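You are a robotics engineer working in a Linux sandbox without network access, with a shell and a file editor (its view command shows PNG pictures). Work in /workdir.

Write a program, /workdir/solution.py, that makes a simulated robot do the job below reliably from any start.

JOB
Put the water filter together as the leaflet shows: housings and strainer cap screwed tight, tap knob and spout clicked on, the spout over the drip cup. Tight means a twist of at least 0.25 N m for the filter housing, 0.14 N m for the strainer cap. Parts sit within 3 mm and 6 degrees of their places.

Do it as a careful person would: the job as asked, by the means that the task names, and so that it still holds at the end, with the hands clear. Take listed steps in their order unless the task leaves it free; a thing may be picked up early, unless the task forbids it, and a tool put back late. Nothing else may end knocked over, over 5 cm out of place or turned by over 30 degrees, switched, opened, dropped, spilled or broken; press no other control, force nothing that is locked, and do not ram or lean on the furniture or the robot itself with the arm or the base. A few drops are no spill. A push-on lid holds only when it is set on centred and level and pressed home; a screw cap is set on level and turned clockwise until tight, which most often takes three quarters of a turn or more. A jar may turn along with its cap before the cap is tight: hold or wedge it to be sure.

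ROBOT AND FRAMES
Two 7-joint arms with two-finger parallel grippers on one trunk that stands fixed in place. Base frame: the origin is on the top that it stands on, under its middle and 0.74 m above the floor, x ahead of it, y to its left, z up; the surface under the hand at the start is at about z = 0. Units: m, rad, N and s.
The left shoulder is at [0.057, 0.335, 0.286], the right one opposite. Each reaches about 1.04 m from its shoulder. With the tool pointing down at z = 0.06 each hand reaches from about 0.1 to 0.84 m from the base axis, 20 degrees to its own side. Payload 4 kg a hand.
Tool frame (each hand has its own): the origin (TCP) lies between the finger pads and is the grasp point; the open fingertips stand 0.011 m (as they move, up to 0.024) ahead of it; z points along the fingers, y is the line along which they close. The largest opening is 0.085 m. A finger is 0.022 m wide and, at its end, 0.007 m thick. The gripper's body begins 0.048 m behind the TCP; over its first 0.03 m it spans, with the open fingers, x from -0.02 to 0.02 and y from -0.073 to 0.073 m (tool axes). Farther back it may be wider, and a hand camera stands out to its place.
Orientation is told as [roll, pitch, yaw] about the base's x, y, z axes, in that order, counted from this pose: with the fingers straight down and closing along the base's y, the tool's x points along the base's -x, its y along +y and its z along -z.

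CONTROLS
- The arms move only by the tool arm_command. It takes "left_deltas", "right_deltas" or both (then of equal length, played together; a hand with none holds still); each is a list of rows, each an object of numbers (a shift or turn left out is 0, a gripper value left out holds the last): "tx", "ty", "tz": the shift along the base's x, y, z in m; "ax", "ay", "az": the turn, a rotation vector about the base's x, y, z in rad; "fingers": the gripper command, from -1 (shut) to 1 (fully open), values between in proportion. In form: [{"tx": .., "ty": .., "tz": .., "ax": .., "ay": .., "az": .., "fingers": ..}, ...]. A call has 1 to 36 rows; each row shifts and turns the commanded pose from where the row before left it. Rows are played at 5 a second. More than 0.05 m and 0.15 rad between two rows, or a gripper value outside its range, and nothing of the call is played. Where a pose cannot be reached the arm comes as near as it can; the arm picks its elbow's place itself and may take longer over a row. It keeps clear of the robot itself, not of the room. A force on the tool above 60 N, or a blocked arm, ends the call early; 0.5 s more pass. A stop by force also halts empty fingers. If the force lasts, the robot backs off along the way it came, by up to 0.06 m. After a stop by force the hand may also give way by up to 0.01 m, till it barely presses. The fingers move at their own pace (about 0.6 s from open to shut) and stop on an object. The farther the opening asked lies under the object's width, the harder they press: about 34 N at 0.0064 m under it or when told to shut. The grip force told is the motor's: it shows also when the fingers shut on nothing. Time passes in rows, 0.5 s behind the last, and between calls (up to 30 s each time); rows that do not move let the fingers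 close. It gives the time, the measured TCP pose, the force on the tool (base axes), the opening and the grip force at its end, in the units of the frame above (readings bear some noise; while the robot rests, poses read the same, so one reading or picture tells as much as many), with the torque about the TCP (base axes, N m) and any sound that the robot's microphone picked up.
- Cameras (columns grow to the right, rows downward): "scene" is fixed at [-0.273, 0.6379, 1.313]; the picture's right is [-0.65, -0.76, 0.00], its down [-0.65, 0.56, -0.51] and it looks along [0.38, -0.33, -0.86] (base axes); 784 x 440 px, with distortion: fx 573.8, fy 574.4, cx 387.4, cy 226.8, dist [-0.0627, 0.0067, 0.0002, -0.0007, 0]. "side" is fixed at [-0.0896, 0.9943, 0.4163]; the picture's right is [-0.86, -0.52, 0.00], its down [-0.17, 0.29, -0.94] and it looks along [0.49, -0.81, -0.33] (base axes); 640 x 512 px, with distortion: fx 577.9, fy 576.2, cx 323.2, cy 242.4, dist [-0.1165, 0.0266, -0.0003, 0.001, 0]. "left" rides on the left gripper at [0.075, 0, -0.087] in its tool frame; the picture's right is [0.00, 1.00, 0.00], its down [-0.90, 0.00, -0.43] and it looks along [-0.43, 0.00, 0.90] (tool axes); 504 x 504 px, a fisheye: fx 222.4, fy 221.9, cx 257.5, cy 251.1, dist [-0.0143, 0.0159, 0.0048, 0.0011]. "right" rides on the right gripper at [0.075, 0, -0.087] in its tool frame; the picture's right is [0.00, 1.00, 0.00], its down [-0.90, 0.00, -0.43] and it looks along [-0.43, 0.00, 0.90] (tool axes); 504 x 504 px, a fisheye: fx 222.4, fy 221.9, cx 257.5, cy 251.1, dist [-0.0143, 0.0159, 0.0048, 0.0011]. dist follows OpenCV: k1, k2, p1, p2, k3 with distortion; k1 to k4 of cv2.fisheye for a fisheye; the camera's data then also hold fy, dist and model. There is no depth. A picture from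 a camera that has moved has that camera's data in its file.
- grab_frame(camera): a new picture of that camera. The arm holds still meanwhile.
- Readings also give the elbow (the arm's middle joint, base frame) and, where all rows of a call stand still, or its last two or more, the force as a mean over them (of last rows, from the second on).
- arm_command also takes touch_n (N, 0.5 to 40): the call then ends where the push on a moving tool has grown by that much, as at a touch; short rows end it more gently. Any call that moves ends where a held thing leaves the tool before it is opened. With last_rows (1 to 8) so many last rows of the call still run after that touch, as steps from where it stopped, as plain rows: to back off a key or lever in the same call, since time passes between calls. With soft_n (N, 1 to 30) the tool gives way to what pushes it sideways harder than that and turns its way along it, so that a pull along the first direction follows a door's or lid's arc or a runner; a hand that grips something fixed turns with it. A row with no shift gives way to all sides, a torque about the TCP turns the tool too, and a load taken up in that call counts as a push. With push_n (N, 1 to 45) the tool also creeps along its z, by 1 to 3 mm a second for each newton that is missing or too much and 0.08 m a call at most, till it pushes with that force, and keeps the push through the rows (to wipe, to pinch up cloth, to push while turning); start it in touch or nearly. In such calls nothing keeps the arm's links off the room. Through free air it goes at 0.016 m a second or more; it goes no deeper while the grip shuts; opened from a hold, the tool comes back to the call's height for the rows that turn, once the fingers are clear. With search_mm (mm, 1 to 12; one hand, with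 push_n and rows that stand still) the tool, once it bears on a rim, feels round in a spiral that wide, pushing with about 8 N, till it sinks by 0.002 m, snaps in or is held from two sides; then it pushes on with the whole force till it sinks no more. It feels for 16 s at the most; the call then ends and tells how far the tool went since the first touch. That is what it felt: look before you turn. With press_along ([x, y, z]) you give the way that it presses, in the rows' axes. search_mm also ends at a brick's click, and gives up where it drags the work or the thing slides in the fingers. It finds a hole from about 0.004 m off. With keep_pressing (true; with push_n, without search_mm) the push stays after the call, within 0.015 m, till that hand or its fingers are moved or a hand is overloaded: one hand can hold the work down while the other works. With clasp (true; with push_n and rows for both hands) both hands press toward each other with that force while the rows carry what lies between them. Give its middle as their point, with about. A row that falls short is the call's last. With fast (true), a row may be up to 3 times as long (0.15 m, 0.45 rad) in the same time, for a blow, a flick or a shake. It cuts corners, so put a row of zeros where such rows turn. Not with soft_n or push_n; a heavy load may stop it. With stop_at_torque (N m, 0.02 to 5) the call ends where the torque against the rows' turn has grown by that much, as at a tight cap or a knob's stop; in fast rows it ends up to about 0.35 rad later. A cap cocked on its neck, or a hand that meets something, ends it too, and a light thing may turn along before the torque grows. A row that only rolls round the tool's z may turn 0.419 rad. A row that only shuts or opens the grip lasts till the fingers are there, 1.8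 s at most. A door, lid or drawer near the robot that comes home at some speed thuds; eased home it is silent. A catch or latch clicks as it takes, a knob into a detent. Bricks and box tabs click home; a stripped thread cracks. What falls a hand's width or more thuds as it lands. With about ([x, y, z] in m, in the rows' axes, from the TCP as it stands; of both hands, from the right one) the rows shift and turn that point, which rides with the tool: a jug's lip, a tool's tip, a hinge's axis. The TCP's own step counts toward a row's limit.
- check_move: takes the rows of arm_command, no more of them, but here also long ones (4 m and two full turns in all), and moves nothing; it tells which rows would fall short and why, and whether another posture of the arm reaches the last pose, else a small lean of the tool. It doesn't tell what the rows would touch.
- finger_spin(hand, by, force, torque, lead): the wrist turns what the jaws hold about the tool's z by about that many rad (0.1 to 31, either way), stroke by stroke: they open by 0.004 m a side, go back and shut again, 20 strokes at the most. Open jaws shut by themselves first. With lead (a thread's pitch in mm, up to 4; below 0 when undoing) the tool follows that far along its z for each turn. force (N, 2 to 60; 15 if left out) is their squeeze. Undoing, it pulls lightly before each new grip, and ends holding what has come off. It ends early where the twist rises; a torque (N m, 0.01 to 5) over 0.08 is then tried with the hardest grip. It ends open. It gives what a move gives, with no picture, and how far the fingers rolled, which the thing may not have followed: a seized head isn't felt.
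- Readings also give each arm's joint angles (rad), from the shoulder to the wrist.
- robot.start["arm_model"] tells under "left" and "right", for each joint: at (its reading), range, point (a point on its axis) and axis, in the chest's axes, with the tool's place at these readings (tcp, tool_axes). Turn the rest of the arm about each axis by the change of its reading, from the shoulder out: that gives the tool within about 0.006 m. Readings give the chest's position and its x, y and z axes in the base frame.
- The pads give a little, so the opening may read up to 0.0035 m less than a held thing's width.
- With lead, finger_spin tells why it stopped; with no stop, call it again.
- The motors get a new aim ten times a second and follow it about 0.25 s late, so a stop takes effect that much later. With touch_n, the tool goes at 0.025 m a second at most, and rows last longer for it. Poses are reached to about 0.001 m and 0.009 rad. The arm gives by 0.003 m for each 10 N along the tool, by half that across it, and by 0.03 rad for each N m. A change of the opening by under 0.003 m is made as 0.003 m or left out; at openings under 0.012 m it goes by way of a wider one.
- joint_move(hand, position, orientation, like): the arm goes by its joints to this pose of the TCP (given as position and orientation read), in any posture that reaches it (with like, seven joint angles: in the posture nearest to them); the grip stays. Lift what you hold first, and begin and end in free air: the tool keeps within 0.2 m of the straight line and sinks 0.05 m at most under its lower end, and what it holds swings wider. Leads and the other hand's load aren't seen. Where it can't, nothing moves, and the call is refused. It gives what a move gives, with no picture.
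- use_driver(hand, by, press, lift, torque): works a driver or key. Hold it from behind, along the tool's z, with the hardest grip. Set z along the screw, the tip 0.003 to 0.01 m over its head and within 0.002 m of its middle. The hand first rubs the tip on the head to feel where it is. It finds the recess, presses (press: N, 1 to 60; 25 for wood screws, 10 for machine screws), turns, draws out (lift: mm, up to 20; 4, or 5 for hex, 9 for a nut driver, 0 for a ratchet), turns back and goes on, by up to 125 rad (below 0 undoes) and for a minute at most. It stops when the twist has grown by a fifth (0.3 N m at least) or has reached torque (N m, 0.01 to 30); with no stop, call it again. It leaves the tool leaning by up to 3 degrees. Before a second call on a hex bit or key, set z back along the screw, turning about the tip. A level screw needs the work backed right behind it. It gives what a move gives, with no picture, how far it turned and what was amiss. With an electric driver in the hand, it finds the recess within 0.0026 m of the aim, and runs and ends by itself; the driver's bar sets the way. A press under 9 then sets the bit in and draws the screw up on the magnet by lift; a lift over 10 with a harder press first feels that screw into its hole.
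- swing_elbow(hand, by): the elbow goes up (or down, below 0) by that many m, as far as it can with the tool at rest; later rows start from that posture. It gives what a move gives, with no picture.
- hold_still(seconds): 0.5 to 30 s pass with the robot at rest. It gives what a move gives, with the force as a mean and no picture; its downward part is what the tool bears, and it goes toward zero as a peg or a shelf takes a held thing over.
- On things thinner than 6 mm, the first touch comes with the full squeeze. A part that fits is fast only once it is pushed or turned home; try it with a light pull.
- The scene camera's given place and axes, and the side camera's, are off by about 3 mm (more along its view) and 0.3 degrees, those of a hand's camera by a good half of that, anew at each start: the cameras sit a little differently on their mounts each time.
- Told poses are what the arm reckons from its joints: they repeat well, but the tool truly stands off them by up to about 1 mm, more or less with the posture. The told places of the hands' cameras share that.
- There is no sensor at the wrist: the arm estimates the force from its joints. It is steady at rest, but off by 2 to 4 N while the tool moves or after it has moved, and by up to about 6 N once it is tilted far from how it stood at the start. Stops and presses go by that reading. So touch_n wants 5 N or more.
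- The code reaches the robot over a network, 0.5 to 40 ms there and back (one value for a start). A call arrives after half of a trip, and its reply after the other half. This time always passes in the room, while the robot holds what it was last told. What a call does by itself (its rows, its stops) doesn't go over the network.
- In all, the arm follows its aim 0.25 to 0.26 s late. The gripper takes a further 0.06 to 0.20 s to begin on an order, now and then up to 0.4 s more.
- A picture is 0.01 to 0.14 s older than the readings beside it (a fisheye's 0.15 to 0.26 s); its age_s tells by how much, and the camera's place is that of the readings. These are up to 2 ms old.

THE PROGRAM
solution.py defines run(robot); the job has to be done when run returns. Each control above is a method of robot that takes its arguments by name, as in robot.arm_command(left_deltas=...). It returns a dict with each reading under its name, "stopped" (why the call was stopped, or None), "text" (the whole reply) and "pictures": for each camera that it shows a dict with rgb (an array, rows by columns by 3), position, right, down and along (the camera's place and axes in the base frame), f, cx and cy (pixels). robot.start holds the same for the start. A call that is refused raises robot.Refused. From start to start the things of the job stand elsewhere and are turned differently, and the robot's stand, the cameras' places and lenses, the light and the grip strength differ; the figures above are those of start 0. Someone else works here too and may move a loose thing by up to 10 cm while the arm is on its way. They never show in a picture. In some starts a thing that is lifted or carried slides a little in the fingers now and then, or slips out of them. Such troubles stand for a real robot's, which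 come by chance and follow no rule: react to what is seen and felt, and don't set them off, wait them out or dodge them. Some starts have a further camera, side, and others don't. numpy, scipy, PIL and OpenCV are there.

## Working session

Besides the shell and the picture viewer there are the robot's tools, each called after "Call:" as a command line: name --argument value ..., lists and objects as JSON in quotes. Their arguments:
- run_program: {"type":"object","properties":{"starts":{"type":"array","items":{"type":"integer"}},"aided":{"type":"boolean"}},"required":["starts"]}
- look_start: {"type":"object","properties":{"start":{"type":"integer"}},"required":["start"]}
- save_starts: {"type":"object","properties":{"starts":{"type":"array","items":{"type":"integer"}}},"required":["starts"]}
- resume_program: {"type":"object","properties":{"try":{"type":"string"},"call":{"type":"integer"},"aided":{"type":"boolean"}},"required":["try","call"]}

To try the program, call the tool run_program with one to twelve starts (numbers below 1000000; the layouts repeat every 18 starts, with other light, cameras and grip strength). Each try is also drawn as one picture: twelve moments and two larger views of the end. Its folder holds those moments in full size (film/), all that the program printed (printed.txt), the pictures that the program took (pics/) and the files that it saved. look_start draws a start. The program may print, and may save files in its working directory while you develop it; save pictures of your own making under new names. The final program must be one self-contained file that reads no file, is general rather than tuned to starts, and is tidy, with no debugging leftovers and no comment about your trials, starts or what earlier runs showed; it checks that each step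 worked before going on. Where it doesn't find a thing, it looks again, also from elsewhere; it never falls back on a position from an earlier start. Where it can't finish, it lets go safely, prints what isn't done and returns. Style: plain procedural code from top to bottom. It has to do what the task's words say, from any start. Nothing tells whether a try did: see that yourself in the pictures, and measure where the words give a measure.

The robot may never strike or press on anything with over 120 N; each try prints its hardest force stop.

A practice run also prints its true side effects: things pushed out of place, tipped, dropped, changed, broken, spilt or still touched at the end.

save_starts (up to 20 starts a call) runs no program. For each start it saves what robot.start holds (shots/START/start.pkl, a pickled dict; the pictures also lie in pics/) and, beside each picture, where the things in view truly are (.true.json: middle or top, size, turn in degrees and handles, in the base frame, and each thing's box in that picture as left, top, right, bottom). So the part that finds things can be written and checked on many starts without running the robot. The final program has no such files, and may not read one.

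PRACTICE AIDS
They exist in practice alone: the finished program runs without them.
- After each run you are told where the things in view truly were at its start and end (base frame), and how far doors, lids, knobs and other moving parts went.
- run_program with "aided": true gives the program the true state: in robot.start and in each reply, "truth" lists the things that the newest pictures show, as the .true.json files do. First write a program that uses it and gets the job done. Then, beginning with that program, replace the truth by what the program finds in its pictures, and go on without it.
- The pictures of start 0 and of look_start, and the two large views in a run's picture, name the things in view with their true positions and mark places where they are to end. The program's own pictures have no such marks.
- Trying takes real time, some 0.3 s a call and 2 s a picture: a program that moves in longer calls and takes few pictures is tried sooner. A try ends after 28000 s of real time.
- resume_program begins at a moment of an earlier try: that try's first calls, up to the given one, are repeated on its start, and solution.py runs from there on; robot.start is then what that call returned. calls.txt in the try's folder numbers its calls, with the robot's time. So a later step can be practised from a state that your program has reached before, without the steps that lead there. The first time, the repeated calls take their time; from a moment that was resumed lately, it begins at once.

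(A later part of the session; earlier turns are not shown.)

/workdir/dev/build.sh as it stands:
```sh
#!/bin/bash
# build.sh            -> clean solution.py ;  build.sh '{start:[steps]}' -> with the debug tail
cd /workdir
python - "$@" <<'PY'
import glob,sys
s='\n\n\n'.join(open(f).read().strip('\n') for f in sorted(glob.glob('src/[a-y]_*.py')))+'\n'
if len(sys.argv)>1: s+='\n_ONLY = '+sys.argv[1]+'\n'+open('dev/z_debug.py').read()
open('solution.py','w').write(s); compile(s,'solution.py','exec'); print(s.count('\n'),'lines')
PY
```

```bash
cd /workdir && cat src/h_look.py
```

```text
# ---------------------------------------------------------------- keeping track of things

# Places and headings of the left hand for looking over the table; the right hand mirrors them.
LOOKOUTS = [[(.35, .15, .33, -1.57), (.24, .08, .33, -2.6), (.5, .1, .35, 0),
             (.48, .38, .35, .3), (.33, .4, .33, 1.57), (.16, .46, .42, 2.9)],
            [(.3, .42, .33, 2.2), (.45, .4, .33, 1), (.42, .25, .33, -.5), (.3, .02, .33, -1.2), (.2, .15, .33, -2.9)]]
# The plainest parts are sought first, so that the others are not mistaken for them.
SEARCH_ORDER = ('carbon cartridge', 'mineral cartridge', 'knob', 'ring', 'cap', 'spout',
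                'sediment cartridge', 'housing', 'cup', 'strainer')


def lookouts(hand, tour):
    side = W['arm'][hand]['side']
    return [pose((x, side * y, z), spin(Z, np.pi + side * heading) @ DOWN) for x, y, z, heading in LOOKOUTS[tour]]


def look_around(hand, place):
    """Pictures of one place from three sides, taken by turning the hand about its own axis as near to it as is safe."""
    shoulder = W['arm'][hand]['shoulder'] * (1, 1, 0)
    balls = np.vstack([finger_balls(OPEN), hand_balls(OPEN), *load_balls(hand)])
    for inward, height in itertools.product((0, .06, .12, .18), (.2, .26, .33)):
        out = (place + inward * unit((.25, -.1, 0) - place)) * (1, 1, 0) - shoulder
        q = inverse(hand, pose(shoulder + unit(out) * np.clip(np.linalg.norm(out), .27, .6) + height * Z, DOWN))[0]
        goals = np.array([np.r_[q[:6], roll * np.sign(joints(hand)[6] + 1e-6)] for roll in (2.1, 0, -2.1)])
        if clearance(hand, goals, balls, room(load(hand))).min() > .02:
            return [look(hand) for goal in goals if make_way(hand) and travel_by_joints(hand, goal)]
    return []


def forget(things):
    W['things'] = [thing for thing in W['things'] if not any(thing is gone for gone in things)]


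def loose_parts():
    return [thing for thing in W['things'] if thing['kind'] in SEARCH_ORDER and 'seat' not in thing and 'held' not in thing]


def missing(kind):
    return sum(step[0] == kind for step in STEPS) - len(things_of(kind))


def move_base(T):
    W['base']['pose'] = T
    for thing in W['things']:
        if 'seat' in thing:
            thing['pose'] = T @ thing['seat']


def find_base(scan):
    found = find_large('base', scan, circle(120))
    if found and 'base' not in W:
        W['base'] = found[0]
        W['things'] += found
        calibrate(W['base'], STANDING, scan['views'], scan['screens'])
    elif found:
        move_base(found[0]['pose'])
    return bool(found)


def high_side(ring, views):
    """The direction in which the pictures show a ring to have caught on its socket's rim, or None."""
    options, others = [dict(ring, pose=T) for T in ring['pose'] @ HANGING], screens(ring)
    shares = [fit(option, views, (.001, .001, .001, .05, .05, .05), others) for option in options]
    flat = fit(dict(ring), views, (.002, .002, .001, .005, .005, .005), others)
    hangs = max(shares) > max(flat, KINDS['ring']['sure'])
    return -unit(options[np.argmax(shares)]['pose'][:3, 2] * (1, 1, 0)) if hangs else None


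def sits(thing, views):
    """Whether the pictures show a part on its seat and the right way up, as far as they can show it."""
    if 'fast' in thing and (thing['kind'] not in CLICKS or thing.get('heard')):
        return True
    seen, others, views = dict(thing), screens(thing), views_near(views, middle(thing))
    if thing['kind'] == 'strainer':
        return np.median(light_in_neck(views) or [1]) > .52
    views = [view for view in views if in_sight(thing, view, others) > .3]
    if not views:
        return True
    share = fit(seen, views, (.002, .002, .001, .005, .005, .005), others) / KINDS[thing['kind']]['sure']
    flipped = 'mouth' in KINDS[thing['kind']] and right_way_round(seen, views, others) < 0
    hangs = thing['kind'] == 'ring' and high_side(thing, views) is not None
    return share > (.6 if thing['kind'] == 'spout' else .7) and apart(seen['pose'], thing['pose']) < .005 and not (flipped or hangs)


def check_seats(views):
    """Forgets the parts that are no longer on their seats."""
    forget([thing for thing in W['things'] if 'seat' in thing and not sits(thing, views)])


def survey(views=()):
    """Finds everything afresh, and looks from other places and right up to the edges if something stays unseen."""
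    views = list(views)
    for tour, margin in enumerate((.025, -.005)):
        for hand in (W['hand'], other(W['hand'])):
            if width(hand) > .02:
                play(hand, fingers(0))
            views += [look(hand) for T in lookouts(hand, tour) if travel(hand, T)]
            W['hand'] = hand
        if not things_of('leaflet'):
            W['things'] += find_large('leaflet', make_scan(views, (.3, -.5), (.9, .4)), np.arange(-.3, .31, .03))
            W['table'] = find_table(make_scan(views, (-.22, -1), (.86, .86)))
        scan = make_scan(views, W['table'][0] + margin, W['table'][1] - margin)
        if not find_base(scan):
            continue
        forget(things_of('tray'))
        scan['maps'].clear()
        W['things'] += find_large('tray', scan, circle(120)[:60], 2)
        check_seats(views)
        for thing in loose_parts():
            settle(thing, views_near(views, middle(thing)), screens(thing))
            if thing['match'] < KINDS[thing['kind']]['sure']:
                forget([thing])
        for share in (1, .7):
            for kind in SEARCH_ORDER:
                find_parts(kind, scan, missing(kind), share)
        for ring in things_of('ring'):
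            note_rails(ring)
        if not any(missing(kind) for kind in SEARCH_ORDER):
            break


def note_rails(ring):
    """A ring that lies raised on a tray rests on two rails."""
    for tray in things_of('tray'):
        if covers(tray, ring['pose'][:3, 3]) and ring['pose'][2, 3] > .012:
            forget([rails for rails in things_of('rails') if apart(rails['pose'], ring['pose']) < .04])
            W['things'].append(dict(kind='rails', pose=pose((*ring['pose'][:2, 3], 0), tray['pose'][:3, :3])))


def find_again(thing):
    """Seeks a part that is no longer where it was: nearby first, then all over the table."""
    forget([thing])
    place = middle(thing)
    low, high = np.maximum(place[:2] - .19, W['table'][0] + .025), np.minimum(place[:2] + .19, W['table'][1] - .025)
    W['hand'] = min(HANDS, key=lambda hand: np.linalg.norm(place - W['arm'][hand]['shoulder']) + .1 * (hand != W['hand']))
    views = look_around(W['hand'], place)
    if len(views) < 2 or not find_parts(thing['kind'], make_scan(views, low, high), 1, 1):
        survey(views)


def follow_base(view, around, least=.42):
    """Fits the base to a picture, most closely around one place on it; False if it is not where it was."""
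    base = dict(kind='base', pose=on_base(np.eye(4)))
    base['pose'][2, 3], others = 0, screens(W['base'])
    if fit(base, [view], (.01, .01, .0007, .003, .003, .05), others, (7, 5, 3, 2, 2), pose(around)) < least:
        return in_sight(base, view, others) < .12
    move_base(base['pose'])
    return True


def find_base_again(hand):
    views = []
    for T in sorted(lookouts(hand, 0), key=lambda T: apart(T, W['base']['pose']))[:4]:
        views += [look(hand)] if travel(hand, T) else []
    centre = W['base']['pose'][:2, 3]
    return find_base(make_scan(views, centre - .35, centre + .35))


def follow_parts(view, target):
    """Fits the loose parts around the target to a picture, and gives the first that is not where it was.

    A part that was missed here before and then found again from several sides is taken on trust.
    """
    for thing in sorted(loose_parts(), key=lambda thing: apart(thing['pose'], target['pose'])):
        others, seen = screens(thing), dict(thing)
        if thing is target or (apart(thing['pose'], target['pose']) < .16 and in_sight(thing, view, others) > .7):
            settle(seen, [view], others, (7, 5, 3, 2, 2))
            share = seen['match'] / KINDS[thing['kind']]['sure']
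            if share > (.6 if thing is target else .9):
                thing.update(seen)
                if thing['kind'] == 'ring':
                    note_rails(thing)
            elif (share < .3 or thing is target) and not doubts(thing):
                return thing
    return None


def look_from_side(thing, hand):
    """The free hand's picture of the held part, taken across the pads as nearly as there is room for, in a list."""
    free, place = other(hand), middle(thing)
    R = np.array([spin(Z, heading) @ spin(Y, lean) @ spin(Z, roll) @ DOWN
                  for heading, lean, roll in itertools.product(circle(24), (1.3, 1.1, .9), circle(4))])
    T = pose(place - R @ (CAMERA + .26 * Z), R)
    goals, slack = inverse(free, T)
    holder = arm_solids(hand, joints(hand)) + arm_solids(hand, inverse(hand, raised(tool(hand), -.12))[0])
    space = clearance(free, goals, np.vstack([finger_balls(OPEN), hand_balls(OPEN)]), room() + holder).min(1)
    cameras = carry(T, [CAMERA])[:, 0]
    cost = np.abs(goals - joints(free)).max(1) - 4 * np.abs(R[:, :, 2] @ tool(hand)[:3, 1]) - 20 * space
    usable = [i for i in np.argsort(cost) if slack[i] > .1 and space[i] > .02
              and unhidden(place[None], cameras[i], screens(thing) + TRUNK).all()]
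    return [look(free)] if any(travel_by_joints(free, goals[i]) for i in usable[:3]) else []


def follow_load(thing, hand, views):
    """Fits the held part to pictures, and tells whether they show it as it was gripped.

    It may have slid down or swung between the pads, but that has to show clearly.
    """
    T, kind = tool(hand), thing['kind']
    pads, others, sure = backed(T, -.015), screens(thing), KINDS[kind]['sure']
    turns = (.1, .05, .05) if kind == 'ring' else (.004, .03, .004)
    thing['pose'] = T @ thing['gripped']
    gripped, shown = core(thing), sum(in_sight(thing, view, others) for view in views) + .01
    options = [(max(.5 * sure, match(thing, views, others)), thing['pose'])]
    downs = unit(-np.array([T[2, :3], thing['gripped'][:3, :3] @ thing['taken from'][2, :3]]) * (1, 0, 1))
    slides = [0 * Z] + [length * down for down in downs[:1 + (downs[0] @ downs[1] < .95)] for length in (.006, .011, .016)]
    for slide, angle in itertools.product(slides, (0, .15, -.15, .35, -.35)):
        slid = dict(thing, pose=shifted(thing['pose'], T[:3, :3] @ slide))
        seen = dict(thing, pose=pads @ pose(R=spin(X if kind == 'ring' else Y, angle)) @ np.linalg.inv(pads) @ slid['pose'])
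        share = fit(seen, views, (.001, .001, .001, *turns), others, (7, 5, 3, 2, 2), pads)
        # A pose gains nothing by hiding the edges that do not match.
        share -= max(0, share - .4 * sure) * max(0, 1 - sum(in_sight(seen, view, others) for view in views) / shown)
        moved = np.linalg.norm(core(seen) - core(slid), axis=1).max()
        options.append((share - (.1 * slide.any() + .3 * moved / (moved + .008)) / len(views) ** 2, seen['pose']))
        if len(options) == 2 and len(views) == 1 and options[1][0] > .9 * sure:
            break
    share, thing['pose'] = max(options, key=lambda option: option[0])
    thing['held'] = np.linalg.inv(T) @ thing['pose']
    return share > .6 * sure and np.linalg.norm(core(thing) - gripped, axis=1).max() < .007


def calibrate_hand(hand):
    """Looks at the base from all round, once for each hand, which shows exactly where its camera sits."""
    if hand in W['calibrated']:
        return
    views, base, before = look_around(hand, W['base']['pose'][:3, 3]), dict(W['base']), dict(W['mount'])
    calibrate(base, (.02, .02, .0003, .005, .005, .1), views, screens(W['base']))
    if len(views) == 3 and match(base, views, screens(W['base'])) > .3:
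        W['calibrated'].add(hand)
    else:
        W['mount'] = before
```

```bash
cd /workdir && cat src/j_job.py
```

```text
# ---------------------------------------------------------------- handling parts

def holds(hand, thing):
    return width(hand) > thing['across'] - .004


def rise(hand):
    line(hand, raised(tool(hand), max(0, HIGH + .024 - tool(hand)[2, 3])))


def withdraw(hand):
    """Draws the open hand back along its fingers and up."""
    T = tool(hand)
    feel(hand, backed(T, .02), force=12)
    line(hand, backed(T, NEAR))
    line(hand, over(T))


def sink(hand, height):
    """Lowers the tool gently until it bears, at most to this height."""
    feel(hand, raised(tool(hand), height - tool(hand)[2, 3]), .002, 6, .006)


def press(hand, force, **options):
    play(hand, [{}] * 6, push_n=force, press_along=[0, 0, -1], **options)


def approach(thing, hand, T, opening=None):
    """Brings the fingers to a part, looking at it on the way; False if that has to be planned anew."""
    calibrate_hand(hand)
    grip, start = np.linalg.inv(thing['pose']) @ T, thing['pose']
    if not travel(hand, over(T)):
        W['failed'].append((hand, T))
        return False
    W['hand'] = hand
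    play(hand, fingers(opening or KINDS[thing['kind']]['opening']))
    for back in (NEAR, 0)[int(apart(over(T), backed(T, NEAR)) < .04):]:
        gone = follow_parts(look(hand), thing)
        T = thing['pose'] @ grip
        changed = thing['pose'][:3, 2] @ start[:3, 2] < .99 or apart(thing['pose'], start) > .015
        if gone or changed or rate(hand, thing, T, .04, opening, .1) == np.inf:
            rise(hand)
            if gone:
                W['gone'].append(gone)
                find_again(gone)
            elif not changed:
                W['failed'].append((hand, T))
            return False
        if back == 0:
            line(hand, backed(T, NEAR), .005)
        if feel(hand, backed(T, back)) > .0025:
            W['failed'].append((hand, T))
            withdraw(hand)
            return False
    return True


def nudge(thing):
    """Pushes or rolls a part out of a tight spot with the shut fingertips; False if there is no way to."""
    plan = plan_nudge(thing)
    if plan is None:
        return False
    hand, T, stroke, rolling = plan
    if approach(thing, hand, T, .001):
        if rolling:
            sink(hand, tool(hand)[2, 3] - .012)
            play(hand, rows_of(stroke, 0 * Z, .003), push_n=5, press_along=[0, 0, -1])
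            # The fingertips leave slowly and square to its surface, or they would set it rolling back.
            line(hand, shifted(tool(hand), .004 * (Z + unit(stroke))), .0005)
        else:
            feel(hand, shifted(tool(hand), stroke), .004, 10)
            line(hand, shifted(tool(hand), -.005 * unit(stroke)))
        feel(hand, raised(tool(hand), .02), force=12)
        withdraw(hand)
        find_again(thing)
    return True


def pick(thing, hand, T, across):
    """Grips a part and lifts it to the height of travel."""
    nominal = np.linalg.inv(T) @ thing['pose']
    if not approach(thing, hand, T):
        return False
    thing['across'], thing['taken from'], T = across, thing['pose'], tool(hand)
    play(hand, fingers(across - .01))
    if holds(hand, thing) and width(hand) < across + .004:
        thing['held'] = thing['gripped'] = np.linalg.inv(T) @ thing['pose']
        thing['held'][1, 3] = nominal[1, 3]
        if feel(hand, raised(T, .025), force=12) < .003 or not holds(hand, thing):
            line(hand, raised(T, lift_of(thing['kind'], thing['pose'])), .02)
            thing.pop('askew', None)
            return True
        line(hand, T, .005)
        del thing['held']
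        if thing['kind'] in CLICKS and any(stands_at(thing, seat) for kind, _, seat in STEPS if kind == thing['kind']):
            thing['fast'] = True
    W['failed'].append((hand, T))
    play(hand, fingers(KINDS[thing['kind']]['opening']))
    withdraw(hand)
    if 'fast' not in thing:
        W['gone'].append(thing)
        find_again(thing)
    return False


def aim(thing, goal, near):
    """The tool's pose that brings the held part to the goal, turned as little as may be from the pose near."""
    options = goal @ turns_of(thing['kind'], 180) @ np.linalg.inv(thing['held'])
    return options[(options[:, :3, :3] * near[:3, :3]).sum((1, 2)).argmax()]


def line_up(thing, hand, goal, seat, again):
    """Carries the held part to just over its goal, or its seat if it has one, and gives the tool's pose for it there, or None."""
    for attempt in range(3):
        goal = goal if seat is None else on_base(seat)
        (cost,), (T,) = rate_site(hand, thing, goal, np.linalg.inv(thing['held'])[None], .3)
        lift = lift_of(thing['kind'], goal)
        if cost == np.inf or not holds(hand, thing):
            return None
        if not travel(hand, raised(T, lift)):
            W['failed'].append((hand, T))
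            continue
        for height, lower in ((lift, .028), (.028, .012)):
            view = look(hand)
            if not holds(hand, thing):
                return None
            if height == lift and (not follow_load(thing, hand, [view]) or thing['kind'] == 'spout' or again or attempt):
                follow_load(thing, hand, look_from_side(thing, hand) + [look(hand)])
            if seat is not None and not follow_base(view, goal[:3, 3], .42 if height == lift and not attempt else .25):
                line(hand, raised(T, lift))
                find_base_again(hand)
                break
            goal = goal if seat is None else on_base(seat)
            before, T = T, aim(thing, goal, T)
            if apart(T, before) > .004 and rate(hand, thing, T, lift, margin=.1) == np.inf:
                line(hand, raised(before, lift))
                break
            line(hand, raised(T, height), .005)
            if lower < .02:
                return T
            if feel(hand, raised(T, lower)) > .003:
                line(hand, raised(T, lift))
                break
    return None


def set_down(hand, T, beyond, short, search):
    """Lowers the held part from just over T until it bears, feeling for its hole if told to and if it stays too high."""
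    height, W['clicked'] = T[2, 3], False
    if feel(hand, raised(T, .006), .004) < .002:
        feel(hand, raised(T, -beyond), .002, 6, beyond + .002)
    if search and tool(hand)[2, 3] > height + short:
        press(hand, 9, search_mm=5)
        sink(hand, height - beyond)
    return tool(hand)[2, 3] < height + short or W['clicked']


def click_home(hand):
    """Presses the held part on, and tells whether it clicked or at least withstands a light pull."""
    for force in (24, 32):
        if not W['clicked']:
            press(hand, force)
    # The first pull only takes the push off.
    return W['clicked'] or all(feel(hand, raised(tool(hand), .008), .001, 8) > .004 for _ in range(2))


def put(thing, hand, goal, seat=None):
    """Sets the held part down, on its way or on its seat, and lets go; False if it is still held or was lost."""
    kind, drop, clicks = thing['kind'], 0, seat is not None and thing['kind'] in CLICKS
    if seat is not None:
        drop = LET_GO.get(kind, 0)
    elif kind == 'spout' and goal[2, 2] > .99 and covers(W['base'], goal[:3, 3]):
        seat, drop = pose((*SPOUT_SOCKET, .0375), on_base(np.eye(4))[:3, :3].T @ goal[:3, :3]), .003
    for attempt in range(3):
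        T = line_up(thing, hand, goal, None if seat is None else raised(seat, drop), attempt > 0)
        if T is None:
            break
        beyond = .016 if seat is None else .012 if kind == 'ring' else 0 if drop else .004
        short = .016 if seat is None else SHORT.get(kind, .008)
        down = set_down(hand, T, beyond, short, seat is not None and kind != 'ring')
        if down and holds(hand, thing) and (not clicks or click_home(hand)):
            thing['pose'] = goal if seat is None else on_base(seat)
            if clicks:
                thing.update(fast=True, heard=W['clicked'])
            del thing['held']
            play(hand, fingers(KINDS[kind]['opening']))
            withdraw(hand)
            return True
        feel(hand, raised(tool(hand), .03), force=15)
        line(hand, raised(T, lift_of(kind, goal)))
    return False


def put_aside(thing, hand):
    """Gets rid of a part that could not be fitted in the grip that it has; if it fell, everything is sought anew."""
    spots = [spot for lying in (False, True) for spot in free_spots(thing, lying, 3)] if holds(hand, thing) else []
    if any(holds(hand, thing) and put(thing, hand, spot) for spot in spots + [thing['taken from']]):
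        return
    let_go(hand)
    survey(look_around(hand, tool(hand)[:3, 3]))


def let_go(hand):
    """Lowers what the hand still holds until it rests on something, and leaves it there."""
    thing = load(hand)
    if thing and holds(hand, thing):
        feel(hand, raised(tool(hand), .02 - tool(hand)[2, 3]), force=6)
        play(hand, fingers(KINDS[thing['kind']]['opening']))
        withdraw(hand)
    forget([thing])
    rise(hand)


def fetch(kind, seat):
    """Brings a part of this kind to its seat or one stage nearer to it; False if no way to is seen.

    One that blocks the seat comes first.
    """
    parts = [thing for thing in loose_parts() if thing['kind'] == kind]
    place = solids_of([dict(kind=kind, pose=on_base(seat))])
    parts = [thing for thing in parts if gap(core(thing), place).min() < min(KINDS[kind]['radius'], .02) + .005] or parts
    plans = [(thing, plan_move(thing, on_base(seat))) for thing in parts]
    plans = [(plan[0], thing, *plan[1:]) for thing, plan in plans if plan]
    if not plans:
        return any(nudge(thing) for thing in parts)
    _, thing, hand, T, across, spot = min(plans, key=lambda plan: plan[0])
    where = (on_base(seat), seat) if spot is None else (spot,)
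    if pick(thing, hand, T, across) and not put(thing, hand, *where):
        put_aside(thing, hand)
    return True


# ---------------------------------------------------------------- making parts fast

def come_over(thing, grip, opening, strokes, across=0 * Z):
    """Brings an open hand over a part on the base, and gives the hand, its pose at the part and its stroke, or None."""
    for attempt in range(3):
        plan = plan_twist(thing, grip, opening, strokes, across)
        if plan is None:
            break
        hand, T, stroke = plan
        calibrate_hand(hand)
        if not travel(hand, over(T)):
            W['failed'].append((hand, T))
            continue
        W['hand'] = hand
        play(hand, fingers(opening))
        view = look(hand)
        if not follow_base(view, thing['pose'][:3, 3], .25 if attempt else .42):
            find_base_again(hand)
            continue
        seen = dict(thing)
        if thing['kind'] in THREADS and fit(seen, [view], (.002, .002, .0005, .003, .003, .003), screens(thing)) < .3:
            break
        T[:2, 3] = seen['pose'][:2, 3]
        line(hand, over(T), .005)
        return hand, T, stroke
    return None


def unhook(ring, high):
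    """Draws the high side of a ring off its socket's rim with one fingertip, and pushes the ring down with both."""
    plan = come_over(ring, backed(pose(.0025 * Z, DOWN), tip(.049)), .049, [5], high)
    if plan:
        hand, T, _ = plan
        feel(hand, shifted(T, .024 * Z - .009 * high))
        sink(hand, T[2, 3] + .012)
        play(hand, [{}] * 3 + rows_of(.01 * high, 0 * Z, .001), push_n=8, press_along=[0, 0, -1])
        feel(hand, raised(T, -.001), .003, 10)
        # The fingers open wide first, or they might take the ring up with them.
        play(hand, rows_of(.003 * Z, 0 * Z, .003) + fingers(.07))
        line(hand, raised(T, .03), .01)
        rise(hand)


def height_of_top(hand, about):
    """Feels with the shut fingertips how high the top of the part under the hand is."""
    play(hand, fingers(0))
    ahead = -(finger_balls(0)[:, :3] @ tool(hand)[2, :3]).min()
    feel(hand, pose((*about[:2], about[2] + .01 + ahead), tool(hand)[:3, :3]))
    sink(hand, about[2] - .004 + ahead)
    height = tool(hand)[2, 3] - ahead
    withdraw(hand)
    return height


def screw(thing):
    """Turns a housing or the cap clockwise, stroke by stroke, and tells whether it is tight."""
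    spec, (pitch, tight), turns = KINDS[thing['kind']], THREADS[thing['kind']], thing.get('turns', 0)
    across, home = 2 * spec['radius'], raised(thing['seat'], -pitch * (TURNS - turns))
    grip = backed(pose((spec['half'] - .018 - pitch * (TURNS - turns)) * Z, DOWN), tip(across))
    plan = come_over(thing, grip, spec['opening'], (160, 125, 90, 60, 40))
    if plan is None:
        return False
    hand, T, stroke = plan
    going, stops, told = feel(hand, raised(T, pitch * (TURNS - turns))) < .003, 0, tool(hand)
    while going and stops < 2 and turns < TURNS + 1.5:
        start = raised(T, pitch * max(0, TURNS - turns))
        line(hand, start, told=told)
        play(hand, fingers(across - .008))
        before, going = tool(hand), abs(width(hand) - across) < .004
        if going:
            sinking = -pitch * np.clip(TURNS - turns, 0, stroke / 2 / np.pi) * Z
            free = play(hand, rows_of(sinking, -stroke * Z, .01), stop_at_torque=tight)
            told = pose(start[:3, 3] + sinking, spin(Z, -stroke) @ start[:3, :3]) if free else tool(hand)
            gained = -turn_between(before[:3, :3], tool(hand)[:3, :3])[2]
            turns, stops = turns + gained / 2 / np.pi, 0 if free else 1 if gained > .6 else stops + 1
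            if gained > 1:
                # The part has swung the hand about the thread's true axis: the next stroke is centred on that.
                R = spin(Z, -gained)[:2, :2]
                T[:2, 3] = np.linalg.solve(np.eye(2) - R, tool(hand)[:2, 3] - R @ before[:2, 3])
        play(hand, fingers(spec['opening']))
    withdraw(hand)
    done = stops >= 2 and abs(turns - TURNS) < .5
    if going and not done:
        # The turns do not add up, so the part's height has to tell how far down its thread it is.
        top = on_base(home)[:3, 3] + spec['half'] * Z
        left = np.clip((height_of_top(hand, top) - top[2]) / pitch, 0, TURNS)
        done, turns = left < 1, TURNS - left
    thing['turns'] = TURNS if done else min(turns, TURNS)
    thing['seat'] = raised(home, pitch * (TURNS - thing['turns']))
    return done


def finish(thing, step):
    """Presses or screws down a part that stands on its seat, and counts the step as done once it is seen to be."""
    kind, _, seat = STEPS[step]
    thing.setdefault('seat', seat)
    move_base(W['base']['pose'])
    if kind in THREADS and screw(thing):
        for part in W['things']:
            if 'seat' in part and np.allclose(part['seat'][:2, 3], seat[:2, 3]):
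                part['fast'] = True
    move_base(W['base']['pose'])
    for tries_left in (2, 1, 0):
        view = look(W['hand'])
        if not follow_base(view, thing['pose'][:3, 3], .33):
            find_base_again(W['hand'])
        high = high_side(thing, [view]) if kind == 'ring' and tries_left else None
        if high is None:
            break
        unhook(thing, high)
    if not sits(thing, [view]):
        find_again(thing)
    elif 'fast' in thing or kind not in THREADS:
        thing['step'] = step


# ---------------------------------------------------------------- the job

def steps_left():
    return sorted(set(range(len(STEPS))) - {thing.get('step') for thing in W['things']})


def advance(step):
    """Does the next thing that a step of the leaflet needs; False if nothing could be tried."""
    kind, _, seat = STEPS[step]
    for thing in things_of(kind):
        upright = (abs(thing['pose'][2, 2]) if 'either_way' in KINDS[kind] else thing['pose'][2, 2]) > .98
        if stands_at(thing, seat) and upright and (kind not in CLICKS or 'fast' in thing):
            finish(thing, step)
            return True
    return fetch(kind, seat)


def assemble():
    """Works through the leaflet, always at the first step that is not done, and looks the filter over at the end."""
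    effort, step = np.zeros(len(STEPS)), None
    while steps_left() and effort.max() < 20:
        if step != steps_left()[0]:
            step, W['failed'] = steps_left()[0], []
        effort[step] += 1
        if not advance(step):
            effort[step] += 5
            W['gone'] += [dict(thing) for thing in loose_parts() if thing['kind'] == STEPS[step][0]]
            survey()
        if not steps_left():
            check_seats(look_around(W['hand'], on_base(pose((*CUP_RING, 0)))[:3, 3]))


def run(robot):
    W.clear()
    W.update(robot=robot, now=robot.start, things=[], gone=[], failed=[], hand='left', calibrated=set(), clicked=False,
             mount={hand: np.eye(4) for hand in HANDS}, table=np.array([(-.1, -.6), (.66, .42)]))
    load_arms(robot.start)
    try:
        for hand in HANDS:
            play(hand, fingers(0) + rows_of(max(0, .33 - tool(hand)[2, 3]) * Z, 0 * Z, .03))
        survey()
        if 'base' in W:
            assemble()
    except robot.Refused as refusal:
        print('The robot refused a move:', refusal)
        let_go(W['hand'])
    for hand in HANDS:
        park(hand)
    left = [STEPS[step][1] for step in steps_left()]
    print('Not fitted: ' + ', '.join(left) if left else 'The water filter is put together.')
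```

```bash
cd /workdir && cat dev/z_debug.py && dev/build.sh "{'limit':900,'steps':[13],'drop':{'spout':1},'ghost':1,'seed':3}"
```

```text
# ================================================================ development only
import os, pickle, re, resource, time, traceback
np.set_printoptions(precision=1, suppress=True, linewidth=200)
_START = int(re.search(r'start(\d+)', os.getcwd()).group(1)) if 'start' in os.getcwd() else -1
_LOG = open('log.txt', 'w')
_D = dict(depth=0, truth=[], n=0, looks=[])
_NAME = {'sealing ring': 'ring', 'filter housing': 'housing', 'mesh strainer': 'strainer', 'strainer cap': 'cap', 'tap knob': 'knob',
         'drip cup': 'cup', 'water filter base': 'base', 'water filter leaflet': 'leaflet'}


def _log(*a):
    _LOG.write('%6.1f %s%s\n' % (W['now']['time'], ' ' * _D['depth'], ' '.join(str(x) for x in a)))
    _LOG.flush()


def _centre(thing):
    T = thing['pose']
    if thing['kind'] == 'base':
        return carry(T, [(0, 0, .029)])[0]
    if thing['kind'] == 'spout':
        return carry(T, [(-.037, 0, .068)])[0]
    return T[:3, 3]


def _err(thing):
    c = _centre(thing)
    same = [t for t in _D['truth'] if _NAME.get(t['name'], t['name']) == thing['kind']]
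    tilt = np.degrees(np.arccos(np.clip(abs(thing['pose'][2, 2]), 0, 1)))
    if not same:
        return '%s@%s tilt %.0f' % (thing['kind'][:4], c * 1000, tilt)
    t = min(same, key=lambda t: np.linalg.norm(c - t['centre']))
    s = '%s@%s err %s tilt %.1f/%s' % (thing['kind'][:4], np.round(c * 1000), (c - t['centre']) * 1000, tilt, t['tilt'])
    if thing['kind'] == 'base':
        s += ' yaw %.1f/%s' % (np.degrees(np.arctan2(thing['pose'][1, 0], thing['pose'][0, 0])), t['yaw'])
    return s


def _short(x):
    if isinstance(x, dict) and 'kind' in x:
        return x['kind'][:4]
    if isinstance(x, dict):
        return 'view'
    if isinstance(x, np.ndarray) and x.shape == (4, 4):
        return '<%s %.0fdeg>' % (np.round(x[:3, 3] * 1000, 1), np.degrees(np.arccos(min(1, abs(x[2, 2])))))
    if isinstance(x, (tuple, list)):
        return '(' + ','.join(_short(y) for y in x[:6]) + ')'
    if isinstance(x, (float, np.floating)):
        return '%.4g' % x
    return str(x)


def _wrap(name, after=None, enter=True):
    inner = globals()[name]

    def outer(*a, **k):
        if enter:
            _log('>' + name, *[_short(x) for x in a])
        _D['depth'] += 1
        t0 = time.process_time()
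        try:
            r = inner(*a, **k)
        finally:
            _D['depth'] -= 1
        if name == 'find_parts' and not a[2]:
            return r
        _log('<' + name, _short(r), after(r, *a) if after else '', '[cpu %.1f]' % (time.process_time() - t0) if time.process_time() - t0 > 1 else '')
        return r
    globals()[name] = outer


_call = call


def call(control, **arguments):
    _D['n'] += 1
    if W['now']['time'] > _ONLY.get('limit', 2000):
        raise TimeoutError('sim time limit')
    try:
        r = _call(control, **arguments)
    except Exception as e:
        _log('#%d' % _D['n'], control, 'REFUSED', e)
        raise
    hand = arguments.get('hand') or ('left' if 'left_deltas' in arguments else 'right')
    now = W['now']
    if control != 'hold_still':
        rows = arguments.get(hand + '_deltas', [])
        extra = {k: v for k, v in arguments.items() if k not in ('hand', 'position', 'orientation', 'like', hand + '_deltas')}
        tot = np.array([sum(row.get(k, 0) for row in rows) for k in ('tx', 'ty', 'tz', 'ax', 'ay', 'az')]) * (1000, 1000, 1000, 57.3, 57.3, 57.3)
        _log('#%d' % _D['n'], control[:5], hand[0], '%dx%s' % (len(rows), tot) if rows else '', extra or '', '->', np.array(now[hand + '_position']) * 1000,
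             'F', np.array(now[hand + '_ft_force']), 'Tz %.2f' % now[hand + '_torque'][2], 'w %.1f' % (1000 * width(hand)),
             'STOP: ' + str(now['stopped']) if now['stopped'] else '', 'HEARD ' + str(now['heard']) if 'heard' in now else '')
    return r


def look(hand):
    call('hold_still', seconds=.5)
    reply = W['robot'].grab_frame(camera=hand)
    _D['n'] += 1
    _D['truth'] = reply.get('truth', [])
    picture = reply['pictures'][hand]
    view = make_view(picture, hand, W['now'])
    view['n'] = len(_D['looks'])
    _log('#%d' % _D['n'], 'LOOK', view['n'], hand[0])
    _D['looks'].append(0)
    state = {k: v for k, v in W.items() if k not in ('robot', 'now')}
    os.makedirs('looks', exist_ok=True)
    pickle.dump((dict(picture, rgb=cv2.imencode('.png', picture['rgb'], [cv2.IMWRITE_PNG_COMPRESSION, 1])[1]), hand,
                 {k: v for k, v in W['now'].items() if k not in ('truth', 'pictures', 'text')}, state, _D['truth']),
                open('looks/%03d.pkl' % view['n'], 'wb'))
    return view


_fit = fit


def fit(*a, **k):
    _D['match'] = _fit(*a, **k)
    return _D['match']


def _things(r, *a):
    return '\n' + '\n'.join('          %s m%.2f' % (_err(t), t.get('match', 0)) for t in W['things'] if t['kind'] not in ('rails', 'ghost')) + '\n table %s' % (W['table'].ravel() * 1000)


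_wrap('survey', _things)
_wrap('follow_base', lambda r, *a: _err(W['base']) + ' m%.2f' % _D['match'], False)
_wrap('follow_parts', lambda r, view, t: _err(t) + ' m%.2f' % t.get('match', 0), False)
_wrap('follow_load', lambda r, t, *a: _err(t) + ' m%.2f' % _D['match'], False)
_wrap('sits', lambda r, t, *a: _err(t) + ' m%.2f' % _D['match'], False)
_wrap('calibrate_hand', lambda r, h: '%s %s %s' % (h in W['calibrated'], W['mount'][h][:3, 3] * 1000, turn_between(np.eye(3), W['mount'][h][:3, :3]) * 1000))
_wrap('high_side', lambda r, t, *a: _err(t), False)
_wrap('plan_move', None, False)
_wrap('route', None, False)
_wrap('plan_nudge', None, False)
_wrap('find_parts', lambda r, *a: ' | '.join(_err(t) + ' m%.2f' % t.get('match', 0) for t in r), False)
_wrap('screw', lambda r, t: 'turns %s' % t.get('turns'))
for _name in ('advance', 'finish', 'nudge', 'pick', 'put', 'put_aside', 'set_down', 'find_again', 'find_base_again', 'unhook', 'check_seats', 'height_of_top', 'click_home', 'let_go', 'look_from_side'):
    _wrap(_name)

_RNG = np.random.default_rng(_START + _ONLY.get('seed', 0))
_D['drops'], _D['when'] = {}, None


def _drop(moment):
    thing = load(W['hand'])
    if thing and _D['when'] == moment:
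        _D['when'] = None
        _log('FORCED DROP', moment, thing['kind'])
        play(W['hand'], fingers(KINDS[thing['kind']]['opening'] + .01))
        play(W['hand'], [{}] * 2 + fingers(0))


_pick, _swing, _look = pick, swing, look


def pick(thing, hand, T, across):
    kind, fake = thing['kind'], np.eye(4)
    _D['inject'] = spin(Z, _RNG.uniform(0, 7)) @ X * _ONLY.get('inject', 0) * (kind == 'ring')
    if _ONLY.get('slide', {}).get(kind, 0) > _D.get('slid', 0):
        pads = pose((0, 0, .015))
        s, a = _RNG.uniform(.004, .014), _RNG.uniform(-.17, .17)
        fake = pads @ pose((0, 0, -s), spin(Y, a)) @ np.linalg.inv(pads)
        _log('FAKE SLIDE %.1f mm %.1f deg' % (1000 * s, np.degrees(a)))
    if kind == 'spout' and _ONLY.get('twist'):
        a = _ONLY['twist'] * (1 if _START % 2 else -1)
        fake = np.linalg.inv(T) @ thing['pose'] @ pose(R=spin(Z, a)) @ np.linalg.inv(thing['pose']) @ T
        _log('FAKE TWIST %.1f deg' % np.degrees(a))
    r = _pick(thing, hand, T @ fake, across)
    if r and not np.allclose(fake, np.eye(4)):
        _D['slid'] = _D.get('slid', 0) + 1
        thing['true grip'] = thing['held']
        thing['held'] = thing['gripped'] = fake @ thing['held']
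    if r and _D['drops'].get(kind, 0) < _ONLY.get('drop', {}).get(kind, 0) and not _D.get('owed') == kind:
        _D['drops'][kind] = _D['drops'].get(kind, 0) + 1
        _D['when'] = _RNG.choice(['lift', 'swing', 'look'])
        _drop('lift')
    return r


_aim = aim


def aim(thing, goal, near):
    return shifted(_aim(thing, goal, near), _D.get('inject', 0))


def swing(hand, goal, *a):
    if load(hand) and _D['when'] == 'swing' and hand == W['hand']:
        _D['when'] = None
        _swing(hand, joints(hand) + _RNG.uniform(.3, .8) * (goal - joints(hand)))
        _D['when'] = 'swing'
        _drop('swing')
        return False
    return _swing(hand, goal, *a)


def look(hand):
    _drop('look')
    return _look(hand)


if _ONLY.get('ghost'):
    KINDS['ghost'] = dict(solids=[*[post(*s, DECK, .147, .027) for s in SOCKETS], post(*NECK, DECK, .073, .018), post(*TAP, DECK, .061, .016),
                                  post(*CUP_RING, DECK, .06, .024)])
    _assemble = assemble

    def assemble():
        W['things'].append(dict(kind='ghost', seat=np.eye(4), fast=True, pose=W['base']['pose'], step=-1))
        _assemble()


_run = run


def run(robot):
    if _START in _ONLY or 'steps' in _ONLY:
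        _left = steps_left
        globals()['steps_left'] = lambda: [step for step in _left() if step in _ONLY.get(_START, _ONLY.get('steps'))]
    try:
        _run(robot)
    except TimeoutError:
        print('debug time limit')
    except Exception:
        _log(traceback.format_exc())
        print(traceback.format_exc()[-600:])
    print('sim %.0f s, cpu %.0f s, %d MB, %d calls' % (W['now']['time'], time.process_time(), resource.getrusage(resource.RUSAGE_SELF).ru_maxrss / 1024, _D['n']))
2106 lines
```

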